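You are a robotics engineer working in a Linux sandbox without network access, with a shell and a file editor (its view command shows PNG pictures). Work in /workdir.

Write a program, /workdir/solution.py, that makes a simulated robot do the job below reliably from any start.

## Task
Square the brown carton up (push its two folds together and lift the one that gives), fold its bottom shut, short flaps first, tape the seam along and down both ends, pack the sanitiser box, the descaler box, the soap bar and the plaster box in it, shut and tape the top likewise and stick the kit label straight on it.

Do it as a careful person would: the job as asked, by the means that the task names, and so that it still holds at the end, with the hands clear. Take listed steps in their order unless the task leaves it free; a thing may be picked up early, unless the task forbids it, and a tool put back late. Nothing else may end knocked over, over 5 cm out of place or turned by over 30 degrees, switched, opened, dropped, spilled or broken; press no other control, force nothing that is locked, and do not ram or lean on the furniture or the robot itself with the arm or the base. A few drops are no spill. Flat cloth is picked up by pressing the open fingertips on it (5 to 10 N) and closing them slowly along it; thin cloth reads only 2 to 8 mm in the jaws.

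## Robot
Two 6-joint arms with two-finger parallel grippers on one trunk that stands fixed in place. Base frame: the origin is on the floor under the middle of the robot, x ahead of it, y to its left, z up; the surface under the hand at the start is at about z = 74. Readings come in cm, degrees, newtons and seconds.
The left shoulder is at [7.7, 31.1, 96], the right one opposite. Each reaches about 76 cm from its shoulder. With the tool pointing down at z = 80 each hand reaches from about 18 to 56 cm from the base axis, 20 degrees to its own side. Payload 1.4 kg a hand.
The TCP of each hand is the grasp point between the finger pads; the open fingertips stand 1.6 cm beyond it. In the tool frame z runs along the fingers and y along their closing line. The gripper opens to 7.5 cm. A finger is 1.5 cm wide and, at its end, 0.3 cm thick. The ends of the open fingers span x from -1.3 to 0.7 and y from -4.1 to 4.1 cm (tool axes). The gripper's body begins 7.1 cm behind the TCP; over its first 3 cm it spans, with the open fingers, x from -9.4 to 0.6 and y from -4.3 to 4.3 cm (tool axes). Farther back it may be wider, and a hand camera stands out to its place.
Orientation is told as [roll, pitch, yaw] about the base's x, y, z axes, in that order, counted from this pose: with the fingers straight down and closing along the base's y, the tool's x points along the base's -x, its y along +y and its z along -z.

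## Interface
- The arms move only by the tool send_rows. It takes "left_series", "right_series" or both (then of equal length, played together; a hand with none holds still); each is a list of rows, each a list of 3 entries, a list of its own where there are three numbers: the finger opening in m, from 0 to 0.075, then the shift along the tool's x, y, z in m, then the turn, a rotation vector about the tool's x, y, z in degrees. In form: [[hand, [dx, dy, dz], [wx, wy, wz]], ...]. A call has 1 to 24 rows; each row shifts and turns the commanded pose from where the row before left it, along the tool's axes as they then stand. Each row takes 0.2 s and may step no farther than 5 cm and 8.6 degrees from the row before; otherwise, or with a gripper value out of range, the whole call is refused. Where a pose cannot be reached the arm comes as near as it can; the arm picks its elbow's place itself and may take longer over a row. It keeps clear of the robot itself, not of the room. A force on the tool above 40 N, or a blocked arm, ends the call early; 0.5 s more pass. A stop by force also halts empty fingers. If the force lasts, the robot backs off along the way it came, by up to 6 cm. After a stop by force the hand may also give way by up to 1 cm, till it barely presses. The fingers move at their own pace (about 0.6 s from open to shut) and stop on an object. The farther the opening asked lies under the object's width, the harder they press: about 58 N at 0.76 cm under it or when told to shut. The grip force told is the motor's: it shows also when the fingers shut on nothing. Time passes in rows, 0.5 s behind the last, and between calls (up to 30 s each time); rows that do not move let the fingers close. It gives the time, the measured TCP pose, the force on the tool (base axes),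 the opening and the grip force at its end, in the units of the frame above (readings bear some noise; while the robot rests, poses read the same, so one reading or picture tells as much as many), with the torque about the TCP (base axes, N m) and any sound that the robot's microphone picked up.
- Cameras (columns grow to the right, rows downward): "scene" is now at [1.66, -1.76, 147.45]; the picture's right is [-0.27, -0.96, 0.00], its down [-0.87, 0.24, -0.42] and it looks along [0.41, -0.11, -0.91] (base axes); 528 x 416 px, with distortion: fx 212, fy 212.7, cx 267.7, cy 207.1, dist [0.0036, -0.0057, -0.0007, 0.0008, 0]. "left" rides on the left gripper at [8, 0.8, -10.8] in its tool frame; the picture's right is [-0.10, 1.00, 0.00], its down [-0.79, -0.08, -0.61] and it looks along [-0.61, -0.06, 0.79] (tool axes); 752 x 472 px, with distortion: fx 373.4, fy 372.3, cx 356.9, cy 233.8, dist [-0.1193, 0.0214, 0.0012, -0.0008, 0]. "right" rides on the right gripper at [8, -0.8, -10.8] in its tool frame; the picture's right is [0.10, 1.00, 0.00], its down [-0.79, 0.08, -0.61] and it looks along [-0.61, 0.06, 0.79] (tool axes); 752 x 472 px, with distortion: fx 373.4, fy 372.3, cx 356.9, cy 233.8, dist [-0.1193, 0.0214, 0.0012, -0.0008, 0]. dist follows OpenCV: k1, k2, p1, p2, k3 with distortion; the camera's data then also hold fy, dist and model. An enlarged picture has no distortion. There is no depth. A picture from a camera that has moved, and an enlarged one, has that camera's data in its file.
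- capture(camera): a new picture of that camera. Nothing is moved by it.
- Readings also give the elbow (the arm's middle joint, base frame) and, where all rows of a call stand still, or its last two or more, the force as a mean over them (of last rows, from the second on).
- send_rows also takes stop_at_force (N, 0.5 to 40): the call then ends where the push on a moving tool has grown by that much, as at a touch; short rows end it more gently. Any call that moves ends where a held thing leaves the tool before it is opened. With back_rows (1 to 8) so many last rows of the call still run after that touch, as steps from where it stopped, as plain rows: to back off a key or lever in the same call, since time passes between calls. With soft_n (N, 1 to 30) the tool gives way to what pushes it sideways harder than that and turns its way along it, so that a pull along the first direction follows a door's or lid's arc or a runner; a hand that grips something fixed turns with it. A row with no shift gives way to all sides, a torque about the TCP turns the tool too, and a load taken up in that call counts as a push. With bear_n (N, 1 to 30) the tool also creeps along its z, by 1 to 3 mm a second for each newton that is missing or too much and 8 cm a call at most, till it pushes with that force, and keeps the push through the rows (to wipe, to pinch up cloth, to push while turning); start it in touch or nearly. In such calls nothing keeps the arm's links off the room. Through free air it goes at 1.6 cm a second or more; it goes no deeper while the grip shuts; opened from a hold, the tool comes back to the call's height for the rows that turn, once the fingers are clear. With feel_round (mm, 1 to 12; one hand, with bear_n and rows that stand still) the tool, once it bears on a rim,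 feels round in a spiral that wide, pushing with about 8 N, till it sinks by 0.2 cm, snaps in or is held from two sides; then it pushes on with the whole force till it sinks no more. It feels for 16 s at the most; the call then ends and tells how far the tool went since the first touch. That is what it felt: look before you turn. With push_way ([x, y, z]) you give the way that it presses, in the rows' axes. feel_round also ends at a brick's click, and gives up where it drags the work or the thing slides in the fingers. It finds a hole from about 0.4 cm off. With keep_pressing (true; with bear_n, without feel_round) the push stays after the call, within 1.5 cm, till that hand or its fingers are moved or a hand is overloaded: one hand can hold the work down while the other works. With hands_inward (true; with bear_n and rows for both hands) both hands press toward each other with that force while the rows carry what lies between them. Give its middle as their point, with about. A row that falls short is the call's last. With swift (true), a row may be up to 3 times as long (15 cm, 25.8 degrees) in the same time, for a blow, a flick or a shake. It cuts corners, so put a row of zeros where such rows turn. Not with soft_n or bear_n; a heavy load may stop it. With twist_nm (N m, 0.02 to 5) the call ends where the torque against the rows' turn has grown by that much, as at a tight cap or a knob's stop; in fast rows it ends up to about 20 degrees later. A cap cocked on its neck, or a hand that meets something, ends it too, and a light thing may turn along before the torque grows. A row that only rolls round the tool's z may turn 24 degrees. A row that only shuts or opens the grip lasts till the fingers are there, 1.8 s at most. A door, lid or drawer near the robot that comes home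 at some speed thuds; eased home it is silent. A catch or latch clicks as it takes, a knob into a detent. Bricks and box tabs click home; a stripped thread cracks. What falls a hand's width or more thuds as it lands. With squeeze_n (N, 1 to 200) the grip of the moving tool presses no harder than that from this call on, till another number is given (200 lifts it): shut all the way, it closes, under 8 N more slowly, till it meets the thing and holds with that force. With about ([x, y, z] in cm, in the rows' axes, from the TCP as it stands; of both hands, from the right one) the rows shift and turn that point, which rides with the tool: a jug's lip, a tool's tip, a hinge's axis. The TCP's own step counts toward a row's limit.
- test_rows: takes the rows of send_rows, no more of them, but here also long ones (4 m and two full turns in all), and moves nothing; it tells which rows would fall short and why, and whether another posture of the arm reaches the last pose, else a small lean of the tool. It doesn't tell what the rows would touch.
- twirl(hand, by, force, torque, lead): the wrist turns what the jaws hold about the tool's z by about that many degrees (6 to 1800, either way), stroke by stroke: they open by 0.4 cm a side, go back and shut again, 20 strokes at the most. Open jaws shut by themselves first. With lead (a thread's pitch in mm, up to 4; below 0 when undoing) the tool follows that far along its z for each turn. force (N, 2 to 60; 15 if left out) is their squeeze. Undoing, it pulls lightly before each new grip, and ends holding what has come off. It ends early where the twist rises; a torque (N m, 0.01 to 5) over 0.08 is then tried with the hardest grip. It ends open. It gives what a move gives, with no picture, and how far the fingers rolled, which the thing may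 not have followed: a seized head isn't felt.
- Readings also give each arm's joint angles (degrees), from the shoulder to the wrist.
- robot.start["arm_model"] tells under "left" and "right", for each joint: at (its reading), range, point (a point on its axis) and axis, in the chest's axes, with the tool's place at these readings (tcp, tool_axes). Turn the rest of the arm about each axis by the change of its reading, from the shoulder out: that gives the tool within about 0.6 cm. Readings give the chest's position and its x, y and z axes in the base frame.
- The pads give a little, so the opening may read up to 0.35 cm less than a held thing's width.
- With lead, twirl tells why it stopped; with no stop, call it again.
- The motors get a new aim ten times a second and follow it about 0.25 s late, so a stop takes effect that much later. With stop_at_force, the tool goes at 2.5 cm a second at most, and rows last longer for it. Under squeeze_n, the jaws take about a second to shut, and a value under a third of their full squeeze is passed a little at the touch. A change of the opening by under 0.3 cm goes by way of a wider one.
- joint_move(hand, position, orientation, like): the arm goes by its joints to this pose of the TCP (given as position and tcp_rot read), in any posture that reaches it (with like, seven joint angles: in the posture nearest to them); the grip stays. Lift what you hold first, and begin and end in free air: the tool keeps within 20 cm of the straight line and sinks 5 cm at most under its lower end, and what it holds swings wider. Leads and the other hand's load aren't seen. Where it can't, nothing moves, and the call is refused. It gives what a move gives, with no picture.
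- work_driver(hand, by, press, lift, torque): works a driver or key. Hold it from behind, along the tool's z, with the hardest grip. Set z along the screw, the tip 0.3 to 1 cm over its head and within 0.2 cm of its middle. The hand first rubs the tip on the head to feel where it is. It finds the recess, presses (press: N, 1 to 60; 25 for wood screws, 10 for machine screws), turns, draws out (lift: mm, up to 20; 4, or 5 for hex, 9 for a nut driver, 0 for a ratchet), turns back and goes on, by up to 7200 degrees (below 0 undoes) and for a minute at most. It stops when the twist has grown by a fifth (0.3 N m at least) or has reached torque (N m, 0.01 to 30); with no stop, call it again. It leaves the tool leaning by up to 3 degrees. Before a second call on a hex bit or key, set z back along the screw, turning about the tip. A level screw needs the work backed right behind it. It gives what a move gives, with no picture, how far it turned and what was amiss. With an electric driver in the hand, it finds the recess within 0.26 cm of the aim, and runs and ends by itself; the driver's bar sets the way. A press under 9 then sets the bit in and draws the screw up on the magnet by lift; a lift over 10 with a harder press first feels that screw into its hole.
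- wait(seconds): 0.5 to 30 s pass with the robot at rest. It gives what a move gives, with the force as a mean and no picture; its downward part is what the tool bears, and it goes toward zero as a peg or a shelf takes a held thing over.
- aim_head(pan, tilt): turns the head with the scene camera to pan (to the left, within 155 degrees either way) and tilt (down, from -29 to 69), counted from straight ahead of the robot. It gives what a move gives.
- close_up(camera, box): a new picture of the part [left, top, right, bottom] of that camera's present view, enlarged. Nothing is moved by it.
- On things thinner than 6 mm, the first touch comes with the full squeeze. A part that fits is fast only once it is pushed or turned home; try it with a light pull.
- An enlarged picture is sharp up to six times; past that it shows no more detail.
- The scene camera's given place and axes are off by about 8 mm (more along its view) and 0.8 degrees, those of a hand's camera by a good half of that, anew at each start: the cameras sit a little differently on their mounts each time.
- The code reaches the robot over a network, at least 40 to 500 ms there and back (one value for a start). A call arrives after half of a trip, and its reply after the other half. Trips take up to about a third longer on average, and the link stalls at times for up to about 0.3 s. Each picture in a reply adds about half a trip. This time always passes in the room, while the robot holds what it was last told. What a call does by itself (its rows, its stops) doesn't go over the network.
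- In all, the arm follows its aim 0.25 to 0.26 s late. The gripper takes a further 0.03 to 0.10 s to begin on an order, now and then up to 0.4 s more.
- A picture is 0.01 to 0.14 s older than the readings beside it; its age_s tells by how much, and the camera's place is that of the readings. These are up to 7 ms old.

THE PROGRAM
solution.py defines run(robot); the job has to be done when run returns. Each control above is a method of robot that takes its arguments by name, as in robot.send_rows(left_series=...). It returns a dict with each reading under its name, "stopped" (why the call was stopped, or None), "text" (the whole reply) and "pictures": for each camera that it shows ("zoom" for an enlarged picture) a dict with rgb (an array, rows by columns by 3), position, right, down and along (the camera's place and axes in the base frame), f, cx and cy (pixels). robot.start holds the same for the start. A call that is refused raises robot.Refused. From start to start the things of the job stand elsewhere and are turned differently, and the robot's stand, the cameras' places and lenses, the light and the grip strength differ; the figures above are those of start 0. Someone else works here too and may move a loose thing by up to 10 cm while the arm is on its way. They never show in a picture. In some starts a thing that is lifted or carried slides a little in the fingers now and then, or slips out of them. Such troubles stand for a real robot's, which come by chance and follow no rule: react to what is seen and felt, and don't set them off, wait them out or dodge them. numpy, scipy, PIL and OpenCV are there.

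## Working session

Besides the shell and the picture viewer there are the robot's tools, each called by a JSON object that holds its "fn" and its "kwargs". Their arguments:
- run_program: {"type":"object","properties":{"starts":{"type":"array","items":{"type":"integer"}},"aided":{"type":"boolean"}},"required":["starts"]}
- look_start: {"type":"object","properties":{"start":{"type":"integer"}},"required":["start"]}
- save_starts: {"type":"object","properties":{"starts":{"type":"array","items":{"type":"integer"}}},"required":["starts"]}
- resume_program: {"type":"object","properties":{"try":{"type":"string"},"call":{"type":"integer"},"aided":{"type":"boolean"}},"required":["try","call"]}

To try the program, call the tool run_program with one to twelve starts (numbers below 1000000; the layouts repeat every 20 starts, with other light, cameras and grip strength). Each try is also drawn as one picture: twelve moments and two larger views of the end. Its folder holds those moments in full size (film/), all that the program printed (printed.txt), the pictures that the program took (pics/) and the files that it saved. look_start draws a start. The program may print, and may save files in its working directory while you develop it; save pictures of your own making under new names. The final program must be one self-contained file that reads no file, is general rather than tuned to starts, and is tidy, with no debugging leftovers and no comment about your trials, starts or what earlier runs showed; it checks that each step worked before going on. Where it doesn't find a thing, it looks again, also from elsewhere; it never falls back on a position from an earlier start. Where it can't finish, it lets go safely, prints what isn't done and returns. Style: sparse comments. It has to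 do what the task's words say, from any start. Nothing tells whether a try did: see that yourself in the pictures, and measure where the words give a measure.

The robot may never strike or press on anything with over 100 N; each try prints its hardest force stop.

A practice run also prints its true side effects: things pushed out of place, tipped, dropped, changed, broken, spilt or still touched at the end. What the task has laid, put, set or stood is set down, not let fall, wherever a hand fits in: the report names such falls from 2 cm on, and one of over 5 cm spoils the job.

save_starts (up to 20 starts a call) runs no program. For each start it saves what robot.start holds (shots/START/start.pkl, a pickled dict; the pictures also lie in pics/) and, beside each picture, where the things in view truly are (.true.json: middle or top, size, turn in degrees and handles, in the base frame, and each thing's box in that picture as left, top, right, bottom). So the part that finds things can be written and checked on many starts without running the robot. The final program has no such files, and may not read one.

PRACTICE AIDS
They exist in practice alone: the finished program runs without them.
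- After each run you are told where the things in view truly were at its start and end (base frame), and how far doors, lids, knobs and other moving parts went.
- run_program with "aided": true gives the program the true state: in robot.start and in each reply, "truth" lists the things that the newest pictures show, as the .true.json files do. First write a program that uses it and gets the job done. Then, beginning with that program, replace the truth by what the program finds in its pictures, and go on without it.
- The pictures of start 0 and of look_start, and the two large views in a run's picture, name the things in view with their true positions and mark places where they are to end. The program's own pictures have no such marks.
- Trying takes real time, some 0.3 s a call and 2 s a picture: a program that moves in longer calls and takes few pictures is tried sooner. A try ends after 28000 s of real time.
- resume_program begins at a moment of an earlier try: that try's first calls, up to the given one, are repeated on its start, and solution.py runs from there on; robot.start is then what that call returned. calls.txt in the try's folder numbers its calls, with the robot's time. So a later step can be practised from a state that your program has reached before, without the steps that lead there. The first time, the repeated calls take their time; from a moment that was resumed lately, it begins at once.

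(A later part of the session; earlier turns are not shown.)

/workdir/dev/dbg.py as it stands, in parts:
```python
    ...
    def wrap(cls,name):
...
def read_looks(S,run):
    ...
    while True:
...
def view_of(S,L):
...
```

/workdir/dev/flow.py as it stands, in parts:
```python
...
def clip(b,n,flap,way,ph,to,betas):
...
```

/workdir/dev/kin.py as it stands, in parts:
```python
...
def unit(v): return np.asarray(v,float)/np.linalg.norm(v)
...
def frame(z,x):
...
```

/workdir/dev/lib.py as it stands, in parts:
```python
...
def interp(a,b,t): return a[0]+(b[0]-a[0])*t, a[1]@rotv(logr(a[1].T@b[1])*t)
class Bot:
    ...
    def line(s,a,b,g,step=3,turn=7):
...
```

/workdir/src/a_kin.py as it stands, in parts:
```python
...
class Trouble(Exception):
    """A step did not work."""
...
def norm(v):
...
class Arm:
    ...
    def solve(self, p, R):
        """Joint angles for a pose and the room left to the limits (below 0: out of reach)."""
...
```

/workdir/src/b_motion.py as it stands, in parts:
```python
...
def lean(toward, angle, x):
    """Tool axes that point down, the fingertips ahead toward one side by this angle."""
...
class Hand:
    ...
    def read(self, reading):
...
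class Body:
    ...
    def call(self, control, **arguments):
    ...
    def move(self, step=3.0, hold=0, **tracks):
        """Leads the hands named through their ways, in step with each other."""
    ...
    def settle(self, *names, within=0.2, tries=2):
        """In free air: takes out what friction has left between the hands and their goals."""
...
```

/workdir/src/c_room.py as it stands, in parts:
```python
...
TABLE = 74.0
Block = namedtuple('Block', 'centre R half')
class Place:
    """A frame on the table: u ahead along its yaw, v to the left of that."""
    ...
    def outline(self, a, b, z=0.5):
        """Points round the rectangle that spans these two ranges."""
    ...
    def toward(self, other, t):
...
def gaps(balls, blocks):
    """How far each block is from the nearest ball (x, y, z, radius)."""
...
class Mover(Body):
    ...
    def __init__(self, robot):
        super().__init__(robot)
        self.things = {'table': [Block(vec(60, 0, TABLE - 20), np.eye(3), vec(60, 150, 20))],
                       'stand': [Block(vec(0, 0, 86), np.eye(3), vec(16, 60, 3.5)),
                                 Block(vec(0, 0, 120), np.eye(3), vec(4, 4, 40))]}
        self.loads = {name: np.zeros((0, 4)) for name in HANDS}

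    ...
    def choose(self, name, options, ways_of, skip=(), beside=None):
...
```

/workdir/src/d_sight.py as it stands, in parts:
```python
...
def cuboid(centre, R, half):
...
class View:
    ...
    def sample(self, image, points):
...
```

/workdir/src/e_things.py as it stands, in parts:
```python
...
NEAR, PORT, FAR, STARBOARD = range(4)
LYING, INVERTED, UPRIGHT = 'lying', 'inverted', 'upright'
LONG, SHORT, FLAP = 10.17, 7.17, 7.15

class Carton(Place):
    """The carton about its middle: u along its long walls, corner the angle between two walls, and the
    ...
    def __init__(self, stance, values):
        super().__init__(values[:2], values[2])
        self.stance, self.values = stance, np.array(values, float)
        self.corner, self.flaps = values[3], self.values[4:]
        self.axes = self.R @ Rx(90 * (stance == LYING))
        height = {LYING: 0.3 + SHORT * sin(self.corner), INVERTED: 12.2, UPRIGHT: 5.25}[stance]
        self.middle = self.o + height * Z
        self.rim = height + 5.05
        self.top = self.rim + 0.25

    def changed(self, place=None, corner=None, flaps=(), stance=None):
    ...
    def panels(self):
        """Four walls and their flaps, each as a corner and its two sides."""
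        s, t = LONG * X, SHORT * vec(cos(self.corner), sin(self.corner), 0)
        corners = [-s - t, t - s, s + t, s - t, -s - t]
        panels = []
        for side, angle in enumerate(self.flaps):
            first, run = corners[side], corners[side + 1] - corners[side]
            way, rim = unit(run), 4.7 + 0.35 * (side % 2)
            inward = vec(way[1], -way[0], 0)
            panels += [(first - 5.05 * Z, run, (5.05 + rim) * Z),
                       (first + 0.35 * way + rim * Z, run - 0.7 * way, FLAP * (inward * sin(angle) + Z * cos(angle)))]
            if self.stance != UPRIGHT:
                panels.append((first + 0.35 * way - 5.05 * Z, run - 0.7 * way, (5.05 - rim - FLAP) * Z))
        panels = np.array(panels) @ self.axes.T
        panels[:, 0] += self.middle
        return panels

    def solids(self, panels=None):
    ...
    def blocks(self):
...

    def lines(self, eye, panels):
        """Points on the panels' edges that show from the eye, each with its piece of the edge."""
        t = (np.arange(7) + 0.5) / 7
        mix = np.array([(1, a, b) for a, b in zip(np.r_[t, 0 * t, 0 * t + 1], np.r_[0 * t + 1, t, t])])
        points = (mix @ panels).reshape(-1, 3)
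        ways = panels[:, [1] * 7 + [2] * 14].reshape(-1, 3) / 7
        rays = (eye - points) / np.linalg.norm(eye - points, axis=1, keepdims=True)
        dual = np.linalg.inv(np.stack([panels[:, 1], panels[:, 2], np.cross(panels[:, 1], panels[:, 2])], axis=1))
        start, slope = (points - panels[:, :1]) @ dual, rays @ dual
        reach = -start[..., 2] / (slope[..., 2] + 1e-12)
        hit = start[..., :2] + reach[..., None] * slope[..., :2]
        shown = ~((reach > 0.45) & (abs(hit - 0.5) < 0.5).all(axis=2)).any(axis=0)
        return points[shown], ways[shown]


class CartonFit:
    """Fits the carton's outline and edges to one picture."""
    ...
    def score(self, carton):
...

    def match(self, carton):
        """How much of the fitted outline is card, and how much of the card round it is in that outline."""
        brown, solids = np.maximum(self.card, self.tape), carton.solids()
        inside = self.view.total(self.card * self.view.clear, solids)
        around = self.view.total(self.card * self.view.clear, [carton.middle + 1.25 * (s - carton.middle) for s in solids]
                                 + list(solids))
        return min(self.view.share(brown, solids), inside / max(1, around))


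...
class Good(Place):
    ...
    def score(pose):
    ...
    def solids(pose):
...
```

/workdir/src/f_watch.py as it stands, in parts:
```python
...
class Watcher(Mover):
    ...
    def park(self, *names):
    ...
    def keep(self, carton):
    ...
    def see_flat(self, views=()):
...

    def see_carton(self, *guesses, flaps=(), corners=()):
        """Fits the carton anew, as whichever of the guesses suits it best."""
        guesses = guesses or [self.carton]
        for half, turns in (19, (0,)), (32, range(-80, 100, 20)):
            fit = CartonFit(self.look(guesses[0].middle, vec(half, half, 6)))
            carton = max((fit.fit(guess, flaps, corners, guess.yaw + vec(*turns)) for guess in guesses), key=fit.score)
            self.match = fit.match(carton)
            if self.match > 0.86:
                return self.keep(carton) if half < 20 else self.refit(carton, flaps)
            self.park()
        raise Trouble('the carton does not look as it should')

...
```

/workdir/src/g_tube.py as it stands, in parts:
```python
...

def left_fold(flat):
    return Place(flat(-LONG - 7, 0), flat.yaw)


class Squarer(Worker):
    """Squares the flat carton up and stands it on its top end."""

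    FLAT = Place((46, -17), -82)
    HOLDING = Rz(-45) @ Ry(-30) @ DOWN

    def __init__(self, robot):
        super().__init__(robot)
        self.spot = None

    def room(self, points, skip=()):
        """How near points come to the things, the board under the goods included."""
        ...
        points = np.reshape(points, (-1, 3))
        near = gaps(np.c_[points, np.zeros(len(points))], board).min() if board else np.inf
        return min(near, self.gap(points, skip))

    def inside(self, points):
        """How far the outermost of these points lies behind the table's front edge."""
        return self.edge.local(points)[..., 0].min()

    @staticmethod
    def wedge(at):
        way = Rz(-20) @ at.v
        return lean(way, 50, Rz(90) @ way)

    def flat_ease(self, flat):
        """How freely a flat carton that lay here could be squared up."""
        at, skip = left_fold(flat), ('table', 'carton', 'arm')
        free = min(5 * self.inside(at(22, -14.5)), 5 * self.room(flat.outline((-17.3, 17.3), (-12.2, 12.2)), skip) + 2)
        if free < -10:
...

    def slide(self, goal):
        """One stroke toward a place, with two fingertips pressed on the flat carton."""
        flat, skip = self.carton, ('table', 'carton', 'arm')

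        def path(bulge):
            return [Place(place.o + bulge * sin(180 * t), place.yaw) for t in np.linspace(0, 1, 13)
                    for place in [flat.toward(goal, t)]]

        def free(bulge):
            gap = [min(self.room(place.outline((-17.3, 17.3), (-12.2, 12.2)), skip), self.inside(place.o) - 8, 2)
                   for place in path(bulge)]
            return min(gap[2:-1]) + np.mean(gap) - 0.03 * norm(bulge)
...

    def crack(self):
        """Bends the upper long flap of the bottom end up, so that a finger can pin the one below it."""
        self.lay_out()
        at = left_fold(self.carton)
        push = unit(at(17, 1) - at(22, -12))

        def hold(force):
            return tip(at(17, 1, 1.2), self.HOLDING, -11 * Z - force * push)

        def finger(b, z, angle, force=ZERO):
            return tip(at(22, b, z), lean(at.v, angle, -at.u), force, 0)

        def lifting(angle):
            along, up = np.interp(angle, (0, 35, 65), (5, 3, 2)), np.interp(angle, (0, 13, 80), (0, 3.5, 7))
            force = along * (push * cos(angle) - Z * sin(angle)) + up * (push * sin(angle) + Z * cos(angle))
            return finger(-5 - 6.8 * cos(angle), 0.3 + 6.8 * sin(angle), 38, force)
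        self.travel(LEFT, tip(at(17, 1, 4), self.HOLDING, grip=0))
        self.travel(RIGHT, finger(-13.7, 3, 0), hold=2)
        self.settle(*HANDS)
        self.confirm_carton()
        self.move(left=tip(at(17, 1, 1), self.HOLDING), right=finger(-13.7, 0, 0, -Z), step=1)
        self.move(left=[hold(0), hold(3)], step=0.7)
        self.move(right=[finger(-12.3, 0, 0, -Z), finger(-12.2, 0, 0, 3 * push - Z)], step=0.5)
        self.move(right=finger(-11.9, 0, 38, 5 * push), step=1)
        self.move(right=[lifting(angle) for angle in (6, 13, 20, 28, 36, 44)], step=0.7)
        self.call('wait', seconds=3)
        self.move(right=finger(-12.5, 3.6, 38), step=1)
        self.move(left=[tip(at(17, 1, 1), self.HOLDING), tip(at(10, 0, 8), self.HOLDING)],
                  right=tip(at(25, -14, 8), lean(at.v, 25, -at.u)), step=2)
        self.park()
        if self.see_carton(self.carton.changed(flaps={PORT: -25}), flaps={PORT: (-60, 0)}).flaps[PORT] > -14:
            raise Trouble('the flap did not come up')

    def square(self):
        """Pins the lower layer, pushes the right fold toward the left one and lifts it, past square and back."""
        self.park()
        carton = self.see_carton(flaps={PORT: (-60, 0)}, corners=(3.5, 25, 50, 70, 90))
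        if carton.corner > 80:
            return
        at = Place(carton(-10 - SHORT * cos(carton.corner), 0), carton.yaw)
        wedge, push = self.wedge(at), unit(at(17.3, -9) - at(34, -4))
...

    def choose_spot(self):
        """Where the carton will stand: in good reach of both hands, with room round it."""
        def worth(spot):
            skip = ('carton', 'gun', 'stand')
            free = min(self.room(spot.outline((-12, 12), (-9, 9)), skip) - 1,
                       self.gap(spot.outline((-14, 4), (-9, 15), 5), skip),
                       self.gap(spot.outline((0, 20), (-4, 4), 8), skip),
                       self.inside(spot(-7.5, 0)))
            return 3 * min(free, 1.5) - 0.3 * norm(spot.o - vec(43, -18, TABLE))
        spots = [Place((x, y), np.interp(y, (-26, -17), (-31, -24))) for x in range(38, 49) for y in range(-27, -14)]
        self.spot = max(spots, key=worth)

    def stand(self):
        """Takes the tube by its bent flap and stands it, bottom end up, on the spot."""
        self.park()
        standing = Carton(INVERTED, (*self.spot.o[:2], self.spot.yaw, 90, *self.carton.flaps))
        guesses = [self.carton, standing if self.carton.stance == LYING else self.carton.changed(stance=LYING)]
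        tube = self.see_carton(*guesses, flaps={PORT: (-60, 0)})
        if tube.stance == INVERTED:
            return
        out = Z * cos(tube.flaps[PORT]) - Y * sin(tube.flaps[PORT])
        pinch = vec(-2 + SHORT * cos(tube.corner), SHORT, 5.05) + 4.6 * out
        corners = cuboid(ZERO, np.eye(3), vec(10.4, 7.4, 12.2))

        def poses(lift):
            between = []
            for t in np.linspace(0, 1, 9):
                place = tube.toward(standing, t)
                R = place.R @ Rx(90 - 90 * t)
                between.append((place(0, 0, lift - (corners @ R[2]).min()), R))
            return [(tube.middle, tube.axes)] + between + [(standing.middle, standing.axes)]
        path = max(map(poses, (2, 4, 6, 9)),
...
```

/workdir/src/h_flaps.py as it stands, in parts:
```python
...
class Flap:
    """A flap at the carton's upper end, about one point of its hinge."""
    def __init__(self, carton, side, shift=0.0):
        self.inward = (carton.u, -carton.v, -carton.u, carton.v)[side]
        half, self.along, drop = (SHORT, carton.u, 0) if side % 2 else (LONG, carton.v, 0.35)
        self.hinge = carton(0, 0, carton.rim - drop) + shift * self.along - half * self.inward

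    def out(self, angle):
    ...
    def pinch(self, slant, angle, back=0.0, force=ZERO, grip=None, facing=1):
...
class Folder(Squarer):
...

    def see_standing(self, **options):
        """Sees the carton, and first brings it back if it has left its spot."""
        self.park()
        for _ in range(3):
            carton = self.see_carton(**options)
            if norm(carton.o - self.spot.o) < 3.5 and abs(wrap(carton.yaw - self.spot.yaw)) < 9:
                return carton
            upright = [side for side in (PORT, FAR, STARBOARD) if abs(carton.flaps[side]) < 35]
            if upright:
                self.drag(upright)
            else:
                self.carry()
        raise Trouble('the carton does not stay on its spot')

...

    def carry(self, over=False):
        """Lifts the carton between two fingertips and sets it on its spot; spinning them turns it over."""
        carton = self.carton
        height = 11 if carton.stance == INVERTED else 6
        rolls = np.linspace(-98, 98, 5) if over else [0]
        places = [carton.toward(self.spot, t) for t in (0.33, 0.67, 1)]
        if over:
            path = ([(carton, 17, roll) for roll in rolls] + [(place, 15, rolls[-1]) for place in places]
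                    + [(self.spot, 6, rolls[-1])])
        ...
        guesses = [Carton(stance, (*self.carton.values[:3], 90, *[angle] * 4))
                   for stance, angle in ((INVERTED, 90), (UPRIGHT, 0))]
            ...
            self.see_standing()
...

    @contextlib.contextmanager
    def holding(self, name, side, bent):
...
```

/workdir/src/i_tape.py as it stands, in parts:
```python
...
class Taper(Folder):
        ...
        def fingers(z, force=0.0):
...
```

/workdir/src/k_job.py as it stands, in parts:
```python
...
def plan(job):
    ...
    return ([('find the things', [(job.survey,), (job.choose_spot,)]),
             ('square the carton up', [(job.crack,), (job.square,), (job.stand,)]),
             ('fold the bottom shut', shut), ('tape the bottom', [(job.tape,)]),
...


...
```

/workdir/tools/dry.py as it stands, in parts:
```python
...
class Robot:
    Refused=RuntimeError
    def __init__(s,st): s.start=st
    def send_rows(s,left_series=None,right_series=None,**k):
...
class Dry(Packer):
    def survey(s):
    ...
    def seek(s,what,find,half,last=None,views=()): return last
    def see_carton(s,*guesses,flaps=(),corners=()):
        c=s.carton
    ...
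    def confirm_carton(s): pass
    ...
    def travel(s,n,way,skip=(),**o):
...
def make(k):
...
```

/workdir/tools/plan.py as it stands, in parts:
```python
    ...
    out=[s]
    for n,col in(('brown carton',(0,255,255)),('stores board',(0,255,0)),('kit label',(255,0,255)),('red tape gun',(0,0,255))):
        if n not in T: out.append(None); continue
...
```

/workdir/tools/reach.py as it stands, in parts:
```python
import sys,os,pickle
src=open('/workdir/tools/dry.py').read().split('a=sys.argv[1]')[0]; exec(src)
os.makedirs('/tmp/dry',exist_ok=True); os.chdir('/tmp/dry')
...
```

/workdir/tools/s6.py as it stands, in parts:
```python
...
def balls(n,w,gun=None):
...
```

View /workdir/view/a.png

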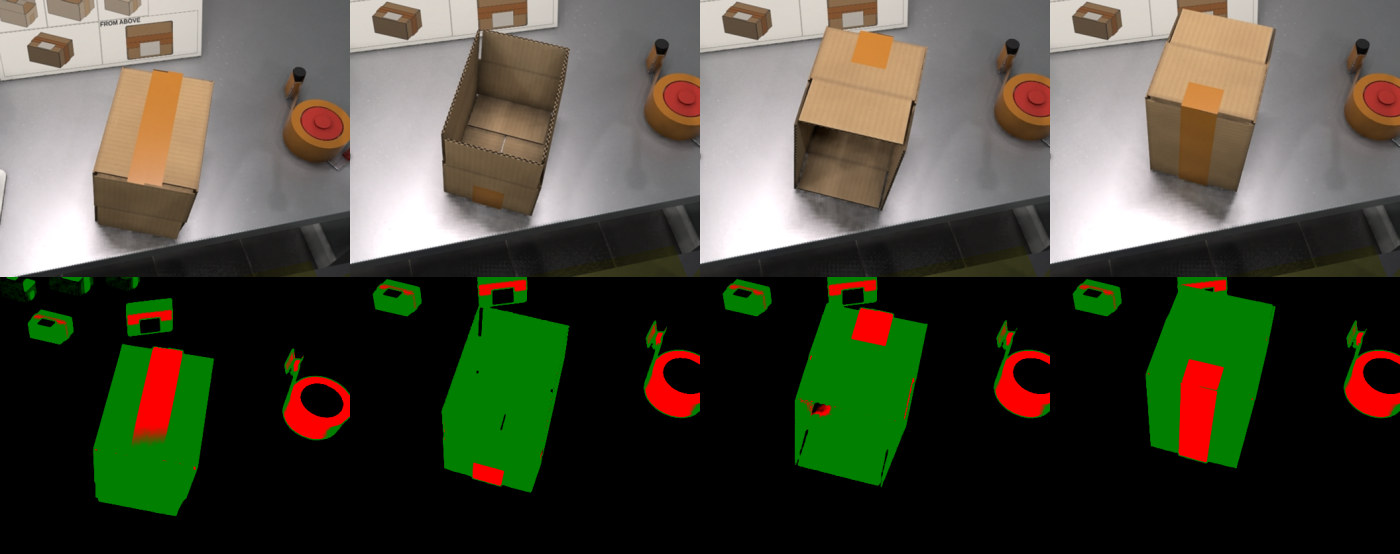

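```bash
cd /workdir && cp -r src /tmp/src_before && python - <<'E'
def sub(f,old,new):
    s=open(f).read(); assert s.count(old)==1,(f,old,s.count(old)); open(f,'w').write(s.replace(old,new))
def span(f,a,b,new):
    s=open(f).read(); i=s.index(a); j=s.index(b,i) if b else len(s); open(f,'w').write(s[:i]+new+s[j:])
f='src/e_things.py'
sub(f,"LYING, INVERTED, UPRIGHT = 'lying', 'inverted', 'upright'\n","""LYING, INVERTED, UPRIGHT, FACING, AVERTED = 'lying', 'inverted', 'upright', 'facing', 'averted'
ON_END = {FACING: -90, AVERTED: 90}
""")
sub(f,"""        self.axes = self.R @ Rx(90 * (stance == LYING))
        height = {LYING: 0.3 + SHORT * sin(self.corner), INVERTED: 12.2, UPRIGHT: 5.25}[stance]
""","""        self.axes = self.R @ Rx(90 * (stance == LYING)) @ Ry(ON_END.get(stance, 0))
        height = {LYING: 0.3 + SHORT * sin(self.corner), INVERTED: 12.2, UPRIGHT: 5.25}.get(stance, LONG + 0.2)
""")
sub(f,"            if self.stance != UPRIGHT:\n","            if self.stance in (LYING, INVERTED):\n")
sub(f,'''    def lines(self, eye, panels):''','''    def seam(self, end):
        """The middle line of a strip over the upper (1) or lower (-1) end: its near tail, its length and its far
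        tail, each as points and the way that they face."""
        tail, along = np.linspace(0.8, 3.2, 4)[:, None], np.linspace(-9, 9, 19)[:, None]
        near, far = ((side * 10.35 * X + end * (5.25 - tail) * Z, side * X) for side in (-1, 1))
        return [(self.middle + points @ self.axes.T, self.axes @ normal)
                for points, normal in (near, (along * X + end * 5.25 * Z, end * Z), far)]

    def lines(self, eye, panels):''')
sub(f,'''    def match(self, carton):''','''    def taped(self, carton, points):
        """At which points of its middle line the carton is of a deeper colour than it is to both sides."""
        chroma = self.view.rgb[..., 0] - self.view.rgb[..., 2]
        left, middle, right = (self.view.sample(chroma, points + b * carton.v) for b in (-5.2, 0, 5.2))
        return (middle > 0.62 * (left + right)) & (self.view.sample(self.view.saturation, points) > 0.3)

    def tape_score(self, carton):
        """How far the strip on the bottom shows where this stance has it."""
        return sum((2 * self.taped(carton, points) - 1).sum()
                   for points, normal in carton.seam(1 if carton.stance == INVERTED else -1)
                   if normal @ (self.view.eye - points[0]) > 0)

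    def match(self, carton):''')
f='src/f_watch.py'
sub(f,"def see_carton(self, *guesses, flaps=(), corners=()):","def see_carton(self, *guesses, flaps=(), corners=(), by_tape=False):")
sub(f,"""            carton = max((fit.fit(guess, flaps, corners, guess.yaw + vec(*turns)) for guess in guesses), key=fit.score)
""","""            carton = max((fit.fit(guess, flaps, corners, guess.yaw + vec(*turns)) for guess in guesses),
                         key=lambda one: fit.score(one) + (by_tape and 6 * fit.tape_score(one)))
""")
f='src/h_flaps.py'
sub(f,"""        self.inward = (carton.u, -carton.v, -carton.u, carton.v)[side]
        half, self.along, drop = (SHORT, carton.u, 0) if side % 2 else (LONG, carton.v, 0.35)
        self.hinge = carton(0, 0, carton.rim - drop) + shift * self.along - half * self.inward
""","""        across, sign = Rz(carton.corner) @ carton.u, 1 if side in (PORT, FAR) else -1
        self.along, offset, drop = (carton.u, SHORT * across, 0) if side % 2 else (across, LONG * carton.u, 0.35)
        self.inward = sign * Rz(-90 if side % 2 else 90) @ self.along
        self.hinge = carton(0, 0, carton.rim - drop) + shift * self.along + sign * offset
""")
span(f,"    def carry(self, over=False):","    @contextlib.contextmanager",'''    def carry(self, turn=0):
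        """Lifts the carton between two fingertips and sets it on its spot; spinning them turns it upright."""
        carton, spot = self.carton, self.spot
        centre = carton.middle + 1.15 * carton.axes[:, 2] * (-1 if carton.stance == INVERTED else 1)
        start, height = Place(centre, carton.yaw), centre[2] - TABLE
        rolls = np.linspace(-0.545 * turn, 0.545 * turn, 1 + abs(turn) // 45)
        high, low = (17, 6) if turn else (height + 2, height - 0.3)
        path = [(start, high, roll) for roll in rolls] + [(start.toward(spot, t), high - 1, rolls[-1]) for t in (0.5, 1)]
        first, last = (start, height, rolls[0]), (spot, low, rolls[-1])
        steer = {name: ZERO for name in HANDS}

        def way(name, slant, place, z, roll, force=7.5, gap=0.0):
            arm = self.hands[name].arm
            point, inward = place(0, -arm.side * (7.35 + gap), z), arm.side * place.v
            R = frame(inward + slant[0] * place.u - slant[1] * Z, -X)
            for _ in range(4):
                R = R @ Rz(arm.side * (roll - arm.solve(point - 1.4 * R[:, 2], R)[0][5]))
            return tip(point, R, force * inward + (force > 0) * steer[name], 0)
        slants = {name: self.choose(name, self.SLANTS, lambda slant: [
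            way(name, slant, place, z, 0.8 * roll) for place, z, roll in (first, *path, last)], ('carton', 'arm'))
            for name in HANDS}

        def both(*stations, **options):
            self.move(**{name: [way(name, slants[name], *station) for station in stations] for name in HANDS}, **options)

        def level():
            """Two soft arms that press on each other slide apart unless each is pushed back in line."""
            for name, hand in self.hands.items():
                lag = hand.goal.p - hand.p
                steer[name] = np.clip(0.7 * steer[name] + 0.9 * (lag - (lag @ carton.v) * carton.v), -3.5, 3.5)
        for name in HANDS:
            self.travel(name, way(name, slants[name], start, height + 4, rolls[0], 0, 6))
        self.confirm_carton()
        both((*first, 0, 3), step=2)
        self.settle(*HANDS)
        both((*first, 0), step=1)
        both(first, step=0.7, hold=2)
        self.rescue = lambda: self.move(step=1, **{name: Way(vec(*hand.p[:2], TABLE + 10.5), force=hand.goal.force)
                                                  for name, hand in self.hands.items()})
        for station in ((start, (height + high) / 2, rolls[0]), path[0], *path, last):
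            both(station, step=2 if station[1] == high else 1)
            level()
        self.rescue = None
        both((*last, 0), step=1)
        both((*last, 0, 4), (spot, low + 5, rolls[-1], 0, 6.5), step=1.5)
        self.keep(Carton(UPRIGHT, (*spot.o[:2], spot.yaw, 90, 0, 0, 0, 0)) if turn else carton.changed(spot))
        self.park()

    def turn_over(self):
        turns = {INVERTED: 180, FACING: 90, AVERTED: -90, UPRIGHT: 0}
        self.park()
        for _ in range(3):
            guesses = [Carton(stance, (*self.carton.values[:3], 90, *[90 * (stance == INVERTED)] * 4)) for stance in turns]
            stance = self.see_carton(*guesses, by_tape=True).stance
            if stance == UPRIGHT:
                return
            self.carry(turns[stance])
        raise Trouble('the carton has not turned over')

''')
sub(f,'''    def see_standing(self, **options):''','''    def true_up(self):
        """Takes both long flaps and pushes the two folds together, far past square: the walls spring back."""
        self.park()
        ranges, corners = {PORT: (-60, 0), STARBOARD: (-20, 10)}, (40, 55, 70, 85, 100)
        carton = self.see_carton(flaps=ranges, corners=corners)
        if abs(carton.corner - 90) < 5:
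            return
        sides, bends, end = {LEFT: PORT, RIGHT: STARBOARD}, {LEFT: -25, RIGHT: -10}, 138 if carton.corner < 90 else 62
        shifts = {LEFT: 1, RIGHT: -7}

        def way(name, slant, place, corner, effort=0.0, back=0.0, grip=None):
            flaps = {hand: Flap(carton.changed(place, corner), sides[hand], shifts[hand]) for hand in HANDS}
            push = effort * unit(flaps[OTHER[name]].hinge - flaps[name].hinge)
            angle = carton.flaps[sides[name]] if place is carton else bends[name]
            return flaps[name].pinch(slant, angle, back, push, grip)
        first, last = (carton, carton.corner), (self.spot, 90)
        stations = [(carton.toward(self.spot, t), carton.corner + t * (end - carton.corner), 6.5 * t * (end > 90))
                    for t in np.linspace(0.2, 1, 5)]
        slants = {name: self.choose(name, options, lambda slant: [
            way(name, slant, *station) for station in ((*first, 0, 7), first, *stations[::2], (*last, 0, 7))],
            ('carton', 'arm')) for name, options in ((LEFT, (50, 60, 40)), (RIGHT, (0, 15, -15, 30)))}

        def both(*stations, **options):
            self.move(**{name: [way(name, slants[name], *station) for station in stations] for name in HANDS}, **options)
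        for name in HANDS:
            self.travel(name, way(name, slants[name], *first, 0, 7, 4))
        self.confirm_carton()
        both(first, step=2)
        self.settle(*HANDS)
        both((*first, 0, 0, 0), hold=3, squeeze_n=200)
        both(*stations, step=1, hold=1)
        self.call('wait', seconds=5)
        both((self.spot, (end + 90) / 2), last, step=1, hold=1)
        both((*last, 0, 0, 4), hold=3)
        both((*last, 0, 7), step=2)
        self.keep(carton.changed(self.spot, 90))
        self.park()
        if abs(self.see_carton(flaps=ranges, corners=corners).corner - 90) > 7:
            raise Trouble('the carton has not come square')

    def see_standing(self, **options):''')
sub('src/k_job.py',"(job.square,), (job.stand,)]","(job.open_up,), (job.stand,), (job.true_up,)]")
sub('src/c_room.py',"Block(vec(0, 0, 86), np.eye(3), vec(16, 60, 3.5))","Block(vec(0, 0, 86), np.eye(3), vec(14.3, 60, 3.5))")
f='src/g_tube.py'
span(f,"def left_fold(flat):","class Squarer",'''def left_fold(tube):
    return Place(tube(-10 - SHORT * cos(tube.corner), 0), tube.yaw)


def thin(toward, angle):
    """Tool axes that lean over the flat side of the fingers."""
    return lean(toward, angle, Rz(90) @ toward)


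''')
span(f,"    FLAT = Place((46","    def __init__","    FLAT = Place((46, -19), -92)\n    BARE = ('table', 'carton', 'arm')\n\n")
span(f,"    @staticmethod\n    def wedge","    def slide(self, goal):",'''    def postures(self, flat):
        """For each touch on a carton that lay like this, the tool's freest axes and how free they are."""
        at = left_fold(flat)
        out = (at(17, 0) - self.left.arm.base) * vec(1, 1, 0)
        touches = [(LEFT, [(17, -10.2, 0.3), (17, -13.3, 2.2)], [thin(Rz(-20) @ at.v, angle) for angle in (50, 44, 39)]),
                   (RIGHT, [(22, -12, 0)], [thin(at.v, angle) for angle in (38, 30)]),
                   (LEFT, [(17, 0, 1)], [lean(out, 30, -out), lean(out, 40, -out), lean(out, 50, Rz(-90) @ out)]),
                   (RIGHT, [(35.5, -4, 0)], [thin(-at.u, angle) for angle in (20, 10)]),
                   (RIGHT, [(20, -4, 13)], [thin(-at.u, angle) for angle in (18, 28)])]
        for name, spots, options in touches:
            yield max(((min(8, self.ease(name, [tip(at(*spot), R) for spot in spots], self.BARE)), R) for R in options),
                      key=lambda pair: pair[0])

    def flat_ease(self, flat, least=-10):
        """How freely a flat carton that lay here could be opened."""
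        at = left_fold(flat)
        ease = min(8, 5 * self.inside([at(22, -14.5), at(36.5, -4)]),
                   5 * self.room(flat.outline((-17.3, 17.3), (-12.2, 12.2)), self.BARE) + 2)
        postures = self.postures(flat)
        for _ in range(5):
            if ease > least:
                ease = min(ease, next(postures)[0])
        return ease

    def best_flat(self):
        best = (-np.inf, None)
        places = [Place((x, y), yaw) for x in range(36, 53) for y in range(-36, -7, 2) for yaw in range(-115, -69, 5)]
        for cost, place in sorted(((0.12 * norm(place.o - self.FLAT.o) + 0.06 * abs(place.yaw - self.FLAT.yaw), place)
                                   for place in places), key=lambda pair: pair[0]):
            if 8 - cost > best[0]:
                worth = self.flat_ease(self.carton.changed(place), best[0] + cost) - cost
                best = max(best, (worth, place), key=lambda pair: pair[0])
        return self.carton.changed(best[1])

    def lay_out(self):
        """Slides the flat carton to where both hands can work on it."""
        self.park()
        self.see_flat()
        goal = None
        for stroke in range(6):
            ease = self.flat_ease(self.carton) if abs(wrap(self.carton.yaw - self.FLAT.yaw)) < 26 else -np.inf
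            if ease > 5:
                return
            goal = goal or self.best_flat()
            if ease > min(5, self.flat_ease(goal) - 3) - stroke:
                return
            self.slide(goal)
            self.see_flat()
        raise Trouble('the flat carton does not slide into place')

''')
sub(f,"        flat, skip = self.carton, ('table', 'carton', 'arm')\n","        flat, skip = self.carton, self.BARE\n")
span(f,"    def crack(self):","    def choose_spot",'''    def crack(self):
        """Bends the upper long flap of the bottom end up, so that a finger can pin the one below it."""
        self.lay_out()
        at = left_fold(self.carton)
        _, prying, holding, _, _ = (R for _, R in self.postures(self.carton))
        push, upright = unit(at(17, 0) - at(22, -12)), thin(at.v, 0)

        def hold(force):
            return tip(at(17, 0, 1.2), holding, -11 * Z - force * push)

        def finger(b, z, R, force=ZERO):
            return tip(at(22, b, z), R, force, 0)

        def lifting(angle):
            along, up = np.interp(angle, (0, 35, 65), (5, 3, 2)), np.interp(angle, (0, 13, 80), (0, 3.5, 7))
            force = along * (push * cos(angle) - Z * sin(angle)) + up * (push * sin(angle) + Z * cos(angle))
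            return finger(-5 - 6.8 * cos(angle), 0.3 + 6.8 * sin(angle), prying, force)
        self.travel(LEFT, tip(at(17, 0, 4), holding, grip=0))
        self.travel(RIGHT, finger(-13.7, 3, upright), hold=2)
        self.settle(*HANDS)
        self.confirm_carton()
        self.move(left=tip(at(17, 0, 1), holding), right=finger(-13.7, 0, upright, -Z), step=1)
        self.move(left=[hold(0), hold(3)], step=0.7)
        self.move(right=[finger(-12.3, 0, upright, -Z), finger(-12.2, 0, upright, 3 * push - Z)], step=0.5)
        self.move(right=finger(-11.9, 0, prying, 5 * push), step=1)
        self.move(right=[lifting(angle) for angle in (6, 13, 20, 28, 36, 44)], step=0.7)
        self.call('wait', seconds=3)
        self.move(right=finger(-12.5, 3.6, prying), step=1)
        self.move(left=[tip(at(17, 0, 1), holding), tip(at(11, 0, 8), holding)],
                  right=finger(-14, 8, thin(at.v, 15)), step=2)
        self.park()
        if self.see_carton(self.carton.changed(flaps={PORT: -25}), flaps={PORT: (-60, 0)}).flaps[PORT] > -14:
            raise Trouble('the flap did not come up')

    def open_up(self):
        """Pins the lower layer, pushes the right fold toward the left one and lifts it."""
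        self.park()
        seeing = {'flaps': {PORT: (-60, 0)}, 'corners': (3.5, 25, 50, 70, 90)}
        carton = self.see_carton(**seeing)
        if carton.corner > 45:
            return
        at = left_fold(carton)
        wedge, _, _, low, high = (R for _, R in self.postures(carton))
        push = unit(at(17, -9) - at(34, -4))

        def pin(force=ZERO):
            return tip(at(17, -10.2, 0.3), wedge, force - 12 * Z)

        def lifting(angle, effort=1.0):
            up, along = push * sin(angle) + Z * cos(angle), push * cos(angle) - Z * sin(angle)
            force = np.interp(angle, (0, 45, 90), (5, 4, 1)) * along + np.interp(angle, (0, 25, 135), (1, 3, 4)) * up
            point = at(20 + 14 * cos(angle) + np.interp(angle, (0, 60), (0, 0.4)), -4,
                       0.35 + 14 * sin(angle) - np.interp(angle, (0, 15, 90), (0.5, 1, 1.5)))
            R = low if angle < 20 else thin(-at.u, 12) if angle < 70 else high
            return tip(point, R, effort * force, 0)
        if carton.corner < 12:
            first = [tip(at(35.5, -4, 4), low, grip=0), tip(at(35.5, -4, 0.1), low), tip(at(34, -4, 0.1), low, 5 * push)]
        else:
            start = lifting(carton.corner, 0)
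            first = [start._replace(p=start.p + 3 * at.u + 2 * Z), start._replace(p=start.p + at.u), start]
        self.travel(LEFT, tip(at(14, -13.3, 8), wedge, grip=0))
        self.travel(RIGHT, first[0])
        self.move(left=tip(at(17, -13.3, 2.2), wedge), right=first[0])
        self.settle(*HANDS)
        self.confirm_carton()
        self.move(left=[tip(at(17, -10.2, 1), wedge), pin(10 * Z)], right=first[1], step=1)
        self.move(left=pin(), step=1)
        self.move(left=pin(-3 * push), right=first[2], step=0.5)
        self.move(right=[lifting(angle) for angle in (10, 25, 45, 65, 85, 97) if angle > carton.corner], step=0.8)
        self.call('wait', seconds=3)
        self.move(right=[lifting(angle, 0) for angle in (90, 75, 60, 45)], step=1)
        self.move(left=[tip(at(17, -10.2, 0.6), wedge), tip(at(16, -14, 4), wedge)], step=1)
        self.keep(carton.changed(Place(at(10 + SHORT * cos(62), 0), at.yaw), 62))
        self.park()
        if self.see_carton(**seeing).corner < 45:
            raise Trouble('the carton has not opened')

''')
sub(f,"standing = Carton(INVERTED, (*self.spot.o[:2], self.spot.yaw, 90, *self.carton.flaps))\n        guesses","standing = self.carton.changed(self.spot, stance=INVERTED)\n        guesses")
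sub(f,"        corners = cuboid(ZERO, np.eye(3), vec(10.4, 7.4, 12.2))\n","        standing = tube.changed(self.spot, stance=INVERTED)\n        corners = (tube.solids().reshape(-1, 3) - tube.middle) @ tube.axes\n")
E
python - <<'E'
s=open('/workdir/tools/dry.py').read()
s=s.replace("def see_carton(s,*guesses,flaps=(),corners=()):","def see_carton(s,*guesses,flaps=(),corners=(),by_tape=0):")
open('/workdir/tools/dry.py','w').write(s)
E
cat > /tmp/v2.py <<'E'
import sys,time; sys.path.insert(0,'/workdir/tools'); from looks import *
A=dbg.read_looks(S,'098_start2/'); B=dbg.read_looks(S,'100_start2/')
for L in (A[26],B[0],B[3],A[30],A[34]):
    fit=CartonFit(dbg.view_of(S,L)); t=time.time()
    cs=[fit.fit(Carton(st,(43,-18,-24,90,*[90*(st==INVERTED)]*4)),yaws=[-24]) for st in(INVERTED,UPRIGHT,FACING,AVERTED)]
    print([(c.stance[:3],round(fit.score(c)),int(fit.tape_score(c)),round(fit.match(c),2)) for c in cs],round(time.time()-t),[fit.taped(cs[0],p).mean().round(2).item() for p,_ in cs[0].seam(1)[:2]])
E
python /tmp/v2.py; (LAST=5 python tools/dry.py 0 1 2 3 4 5 6 7 8 9 > /tmp/o1 2>&1 & LAST=5 python tools/dry.py 10 11 12 13 14 15 16 17 18 19 > /tmp/o2 2>&1; wait; cat /tmp/o1 /tmp/o2)
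```

```text
[('inv', 321, 23, 0.97), ('upr', 290, -4, 0.93), ('fac', 294, 4, 0.93), ('ave', 276, 3, 0.93)] 1 [1.0, 1.0]
[('inv', 344, 15, 0.97), ('upr', 294, -4, 0.96), ('fac', 331, 4, 0.94), ('ave', 304, -9, 0.94)] 1 [0.0, 1.0]
[('inv', 399, 5, 0.95), ('upr', 375, 4, 0.93), ('fac', 397, 0, 0.92), ('ave', 358, -3, 0.92)] 1 [0.0, 0.74]
[('inv', 376, -3, 0.95), ('upr', 339, -4, 0.93), ('fac', 438, 4, 0.96), ('ave', 375, 5, 0.96)] 1 [1.0, 0.32]
[('inv', 336, -3, 0.95), ('upr', 339, 4, 0.94), ('fac', 366, -4, 0.97), ('ave', 336, 23, 0.97)] 1 [1.0, 0.32]
0 spot [ 43. -18.] -25 slides 1 [([46.0, -20.0], -90.0)] rows 690 2s
1 TROUBLE 2 crack the left hand cannot reach [ 25. -31.  79.] ['crack', 'lay_out', '<lambda>', 'slide', 'travel', 'travel']
1 spot [ 42. -27.] -31 slides 1 [([46.0, -20.0], -90.0)] rows 22 2s
2 spot [ 43. -18.] -25 slides 0 [] rows 578 2s
3 spot [ 43. -18.] -25 slides 1 [([50.0, -20.0], -90.0)] rows 710 2s
4 spot [ 43. -18.] -25 slides 1 [([49.0, -22.0], -90.0)] rows 722 2s
5 spot [ 39. -18.] -25 slides 1 [([45.0, -20.0], -100.0)] rows 703 4s
6 spot [ 43. -18.] -25 slides 1 [([46.0, -20.0], -90.0)] rows 682 2s
7 spot [ 43. -25.] -30 slides 1 [([46.0, -26.0], -100.0)] rows 709 3s
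     stand l room -3.4
8 spot [ 43. -18.] -25 slides 1 [([46.0, -18.0], -90.0)] rows 689 2s
9 spot [ 42. -19.] -26 slides 1 [([49.0, -24.0], -95.0)] rows 713 2s
10 spot [ 43. -18.] -25 slides 1 [([46.0, -14.0], -90.0)] rows 695 3s
11 spot [ 40. -19.] -26 slides 1 [([45.0, -12.0], -85.0)] rows 701 4s
12 spot [ 38. -23.] -29 slides 0 [] rows 591 2s
     crack l room 1.7; stand l room -1.7
13 spot [ 44. -22.] -28 slides 1 [([48.0, -26.0], -100.0)] rows 702 2s
     stand l room -0.9
14 spot [ 40. -18.] -25 slides 1 [([45.0, -20.0], -85.0)] rows 682 4s
15 spot [ 43. -18.] -25 slides 2 [([46.0, -14.0], -90.0)] rows 796 3s
16 spot [ 42. -21.] -27 slides 1 [([47.0, -24.0], -95.0)] rows 721 3s
     stand l room -7.1
17 spot [ 42. -18.] -25 slides 1 [([46.0, -24.0], -100.0)] rows 710 2s
     stand l room -1.7
18 spot [ 42. -18.] -25 slides 1 [([46.0, -20.0], -90.0)] rows 682 2s
19 spot [ 43. -18.] -25 slides 2 [([45.0, -14.0], -90.0)] rows 822 4s
```

```bash
cd /workdir && cat > /tmp/v3.py <<'E'
import sys,time; sys.path.insert(0,'/workdir/tools'); from looks import *
np.set_printoptions(precision=2)
A=dbg.read_looks(S,'098_start2/'); B=dbg.read_looks(S,'100_start2/')
for L in (A[26],B[0],B[3]):
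    v=dbg.view_of(S,L); fit=CartonFit(v); c=fit.fit(Carton(INVERTED,(43,-18,-24,90,90,90,90,90)),yaws=[-24]); P=np.vstack([p for p,_ in c.seam(1)[:2]])[::2]
    for im in (v.rgb[...,0]-v.rgb[...,2],v.saturation):
        l,m,r=(v.sample(im,P+b*c.v) for b in(-5.2,0,5.2)); print(2*m/(l+r))
E
python /tmp/v3.py; cat > /tmp/s3.py <<'E'
import sys; sys.path.insert(0,'/workdir/tools'); from dry import *
s=make(1); s.survey(); print({n:(g.o[:2],round(g.yaw)) for n,g in s.goods.items()},s.label.o,s.label.yaw,s.T.get('stores board'))
r=[]
for x in range(36,48):
  for y in range(-38,-20,2):
    for yaw in range(-125,-80,5):
        flat=s.carton.changed(Place((x,y),yaw)); at=left_fold(flat); f=5*s.room(flat.outline((-17.3,17.3),(-12.2,12.2)),s.BARE)+2
        if f>-3: p=[round(e) for e,_ in s.postures(flat)]; r.append((min(f,*p),x,y,yaw,round(f),p))
print(*sorted(r)[-6:],sep='\n')
E
python /tmp/s3.py; ls shots/1/pics
```

```text
[1.86 2.   1.59 1.64 1.7  1.74 1.79 1.84 1.82 1.83 1.84 1.87]
[1.85 1.87 1.45 1.52 1.58 1.66 1.69 1.74 1.78 1.76 1.8  1.82]
[1.02 1.05 1.4  1.5  1.6  1.68 1.75 1.78 1.79 1.81 1.85 1.84]
[1.06 1.02 1.21 1.35 1.48 1.55 1.64 1.68 1.72 1.77 1.78 1.8 ]
[1.   0.97 1.3  1.4  1.43 1.22 1.03 1.28 1.49 1.32 1.32 1.14]
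[0.91 1.01 0.95 0.92 0.98 0.95 0.99 0.99 0.95 0.91 0.97 1.02]
{'sanitiser box': (array([33.1, -8.1]), -180), 'descaler box': (array([21.1, -8.7]), -175), 'soap bar': (array([32.7,  0.3]), -180), 'plaster box': (array([20.7, -0.3]), -175)} [43.7 -1.6 74. ] -7.0 {'name': 'stores board', 'centre': [26.9, -4.2, 74.4], 'size': [24.0, 17.0, 0.8], 'yaw': -177.0, 'tilt': 0, 'foot_top_z': [74.0, 74.8], 'box': [211, -39, 471, 198]}
(-13, 40, -34, -110, 1, [-13, -9, -1, -6, 8])
(-12, 41, -32, -105, -1, [-12, -3, 5, -2, 8])
(-10, 44, -32, -100, -2, [-10, 8, -2, -5, 8])
(-9, 41, -34, -110, 0, [-9, -4, -2, -6, 8])
(-7, 42, -32, -105, -1, [-7, 1, 3, -3, 8])
(-7, 43, -32, -105, -3, [-7, 3, 1, -3, 8])
000_left.json
000_left.png
000_left.true.json
000_right.json
000_right.png
000_right.true.json
000_scene.json
000_scene.png
000_scene.true.json
```

```bash
cd /workdir && python - <<'E'
s=open('src/e_things.py').read()
a=s.index("        chroma = self.view.rgb[..., 0]"); b=s.index("    def tape_score")
s=s[:a]+'''        left, middle, right = (self.view.sample(self.view.saturation, points + b * carton.v) for b in (-5.2, 0, 5.2))
        return (middle > 0.575 * (left + right)) & (middle > 0.25)

'''+s[b:]
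open('src/e_things.py','w').write(s)
E
python /tmp/v2.py; cat > /tmp/s4.py <<'E'
import sys; sys.path.insert(0,'/workdir/tools'); from dry import *
s=make(1); s.survey(); r=[]
for x,y,yaw in((44,-31,-95),(44,-32,-100),(43,-32,-105)):
    flat=s.carton.changed(Place((x,y),yaw),flaps={PORT:-27}); at=left_fold(flat); r=[]
    tubes=[b for c in (4,15,30,45,60,75,95) for b in flat.changed(Place(at(10+SHORT*cos(c),0),yaw),c).blocks()[0:1]+[flat.changed(Place(at(10+SHORT*cos(c),0),yaw),c).blocks()[i] for i in (1,4)]]
    for a in (15.3,17,18.5):
      for az in range(-50,21,10):
        for l in (40,48,55):
          for roll in range(0,360,15):
            w=Rz(az)@at.v; R=thin(w,l)@Rz(roll); way=tip(at(a,-10.4,.3),R); q,room=s.left.arm.solve(way.p,R)
            if room<0: continue
            B=s.balls(LEFT,q,0); g=gaps(B,tubes).min(); low=(B[14:,2]-B[14:,3]).min()-TABLE
            r.append((round(min(s.ease(LEFT,[way],s.BARE),10*g+3,10*low+3),1),a,az,l,roll,round(room),round(g,1),round(low,1)))
    print(x,y,yaw,*sorted(r)[-5:],sep='\n  ')
    R=thin(Rz(-20)@at.v,50); way=tip(at(17,-10.2,.3),R); q,room=s.left.arm.solve(way.p,R); print('now',room,gaps(s.balls(LEFT,q,0),tubes).min())
E
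python /tmp/s4.py | sed 's/np.float64//g'
```

```text
[('inv', 321, 23, 0.97), ('upr', 290, -4, 0.93), ('fac', 294, 4, 0.93), ('ave', 276, 3, 0.93)] 1 [1.0, 1.0]
[('inv', 344, 15, 0.97), ('upr', 294, -4, 0.96), ('fac', 331, 4, 0.94), ('ave', 304, -13, 0.94)] 1 [0.0, 1.0]
[('inv', 399, -23, 0.95), ('upr', 375, 4, 0.93), ('fac', 397, -4, 0.92), ('ave', 358, -13, 0.92)] 2 [0.0, 0.0]
[('inv', 376, -11, 0.95), ('upr', 339, -4, 0.93), ('fac', 438, 4, 0.96), ('ave', 375, -21, 0.96)] 2 [0.0, 0.32]
[('inv', 336, -3, 0.95), ('upr', 339, 4, 0.94), ('fac', 366, -4, 0.97), ('ave', 336, 23, 0.97)] 2 [1.0, 0.32]
44
  -31
  -95
  ((1.4), 18.5, -50, 48, 315, 6, (-0.1), (-0.2))
  ((1.5), 15.3, -30, 48, 345, 5, (0.1), (-0.1))
  ((1.5), 17, -40, 48, 345, 8, (0.4), (-0.1))
  ((1.5), 18.5, -40, 48, 345, 2, (0.4), (-0.1))
  ((1.9), 15.3, -30, 48, 0, 7, (0.0), (-0.1))
now -9.354809192857829 0.5342398343234507
44
  -32
  -100
  ((1.9), 17, -30, 48, 0, 5, (0.7), (-0.1))
  ((2.5), 15.3, -30, 40, 0, 2, (0.1), (-0.0))
  ((3.4), 15.3, 0, 55, 210, 9, (0.0), (0.3))
  ((3.7), 17, 0, 55, 210, 4, (0.1), (0.3))
  ((4.2), 18.5, -10, 55, 195, 5, (0.1), (0.3))
now -4.097659917149912 0.9637325586147432
43
  -32
  -105
  ((3.4), 15.3, 0, 55, 210, 15, (0.0), (0.3))
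  ((4.2), 18.5, -10, 55, 195, 11, (0.1), (0.3))
  ((4.3), 18.5, 0, 55, 210, 8, (0.1), (0.3))
  ((4.5), 15.3, 10, 55, 225, 5, (0.4), (0.2))
  ((4.5), 17, 0, 55, 210, 13, (0.1), (0.3))
now 5.306612570632012 0.8211006984972322
```

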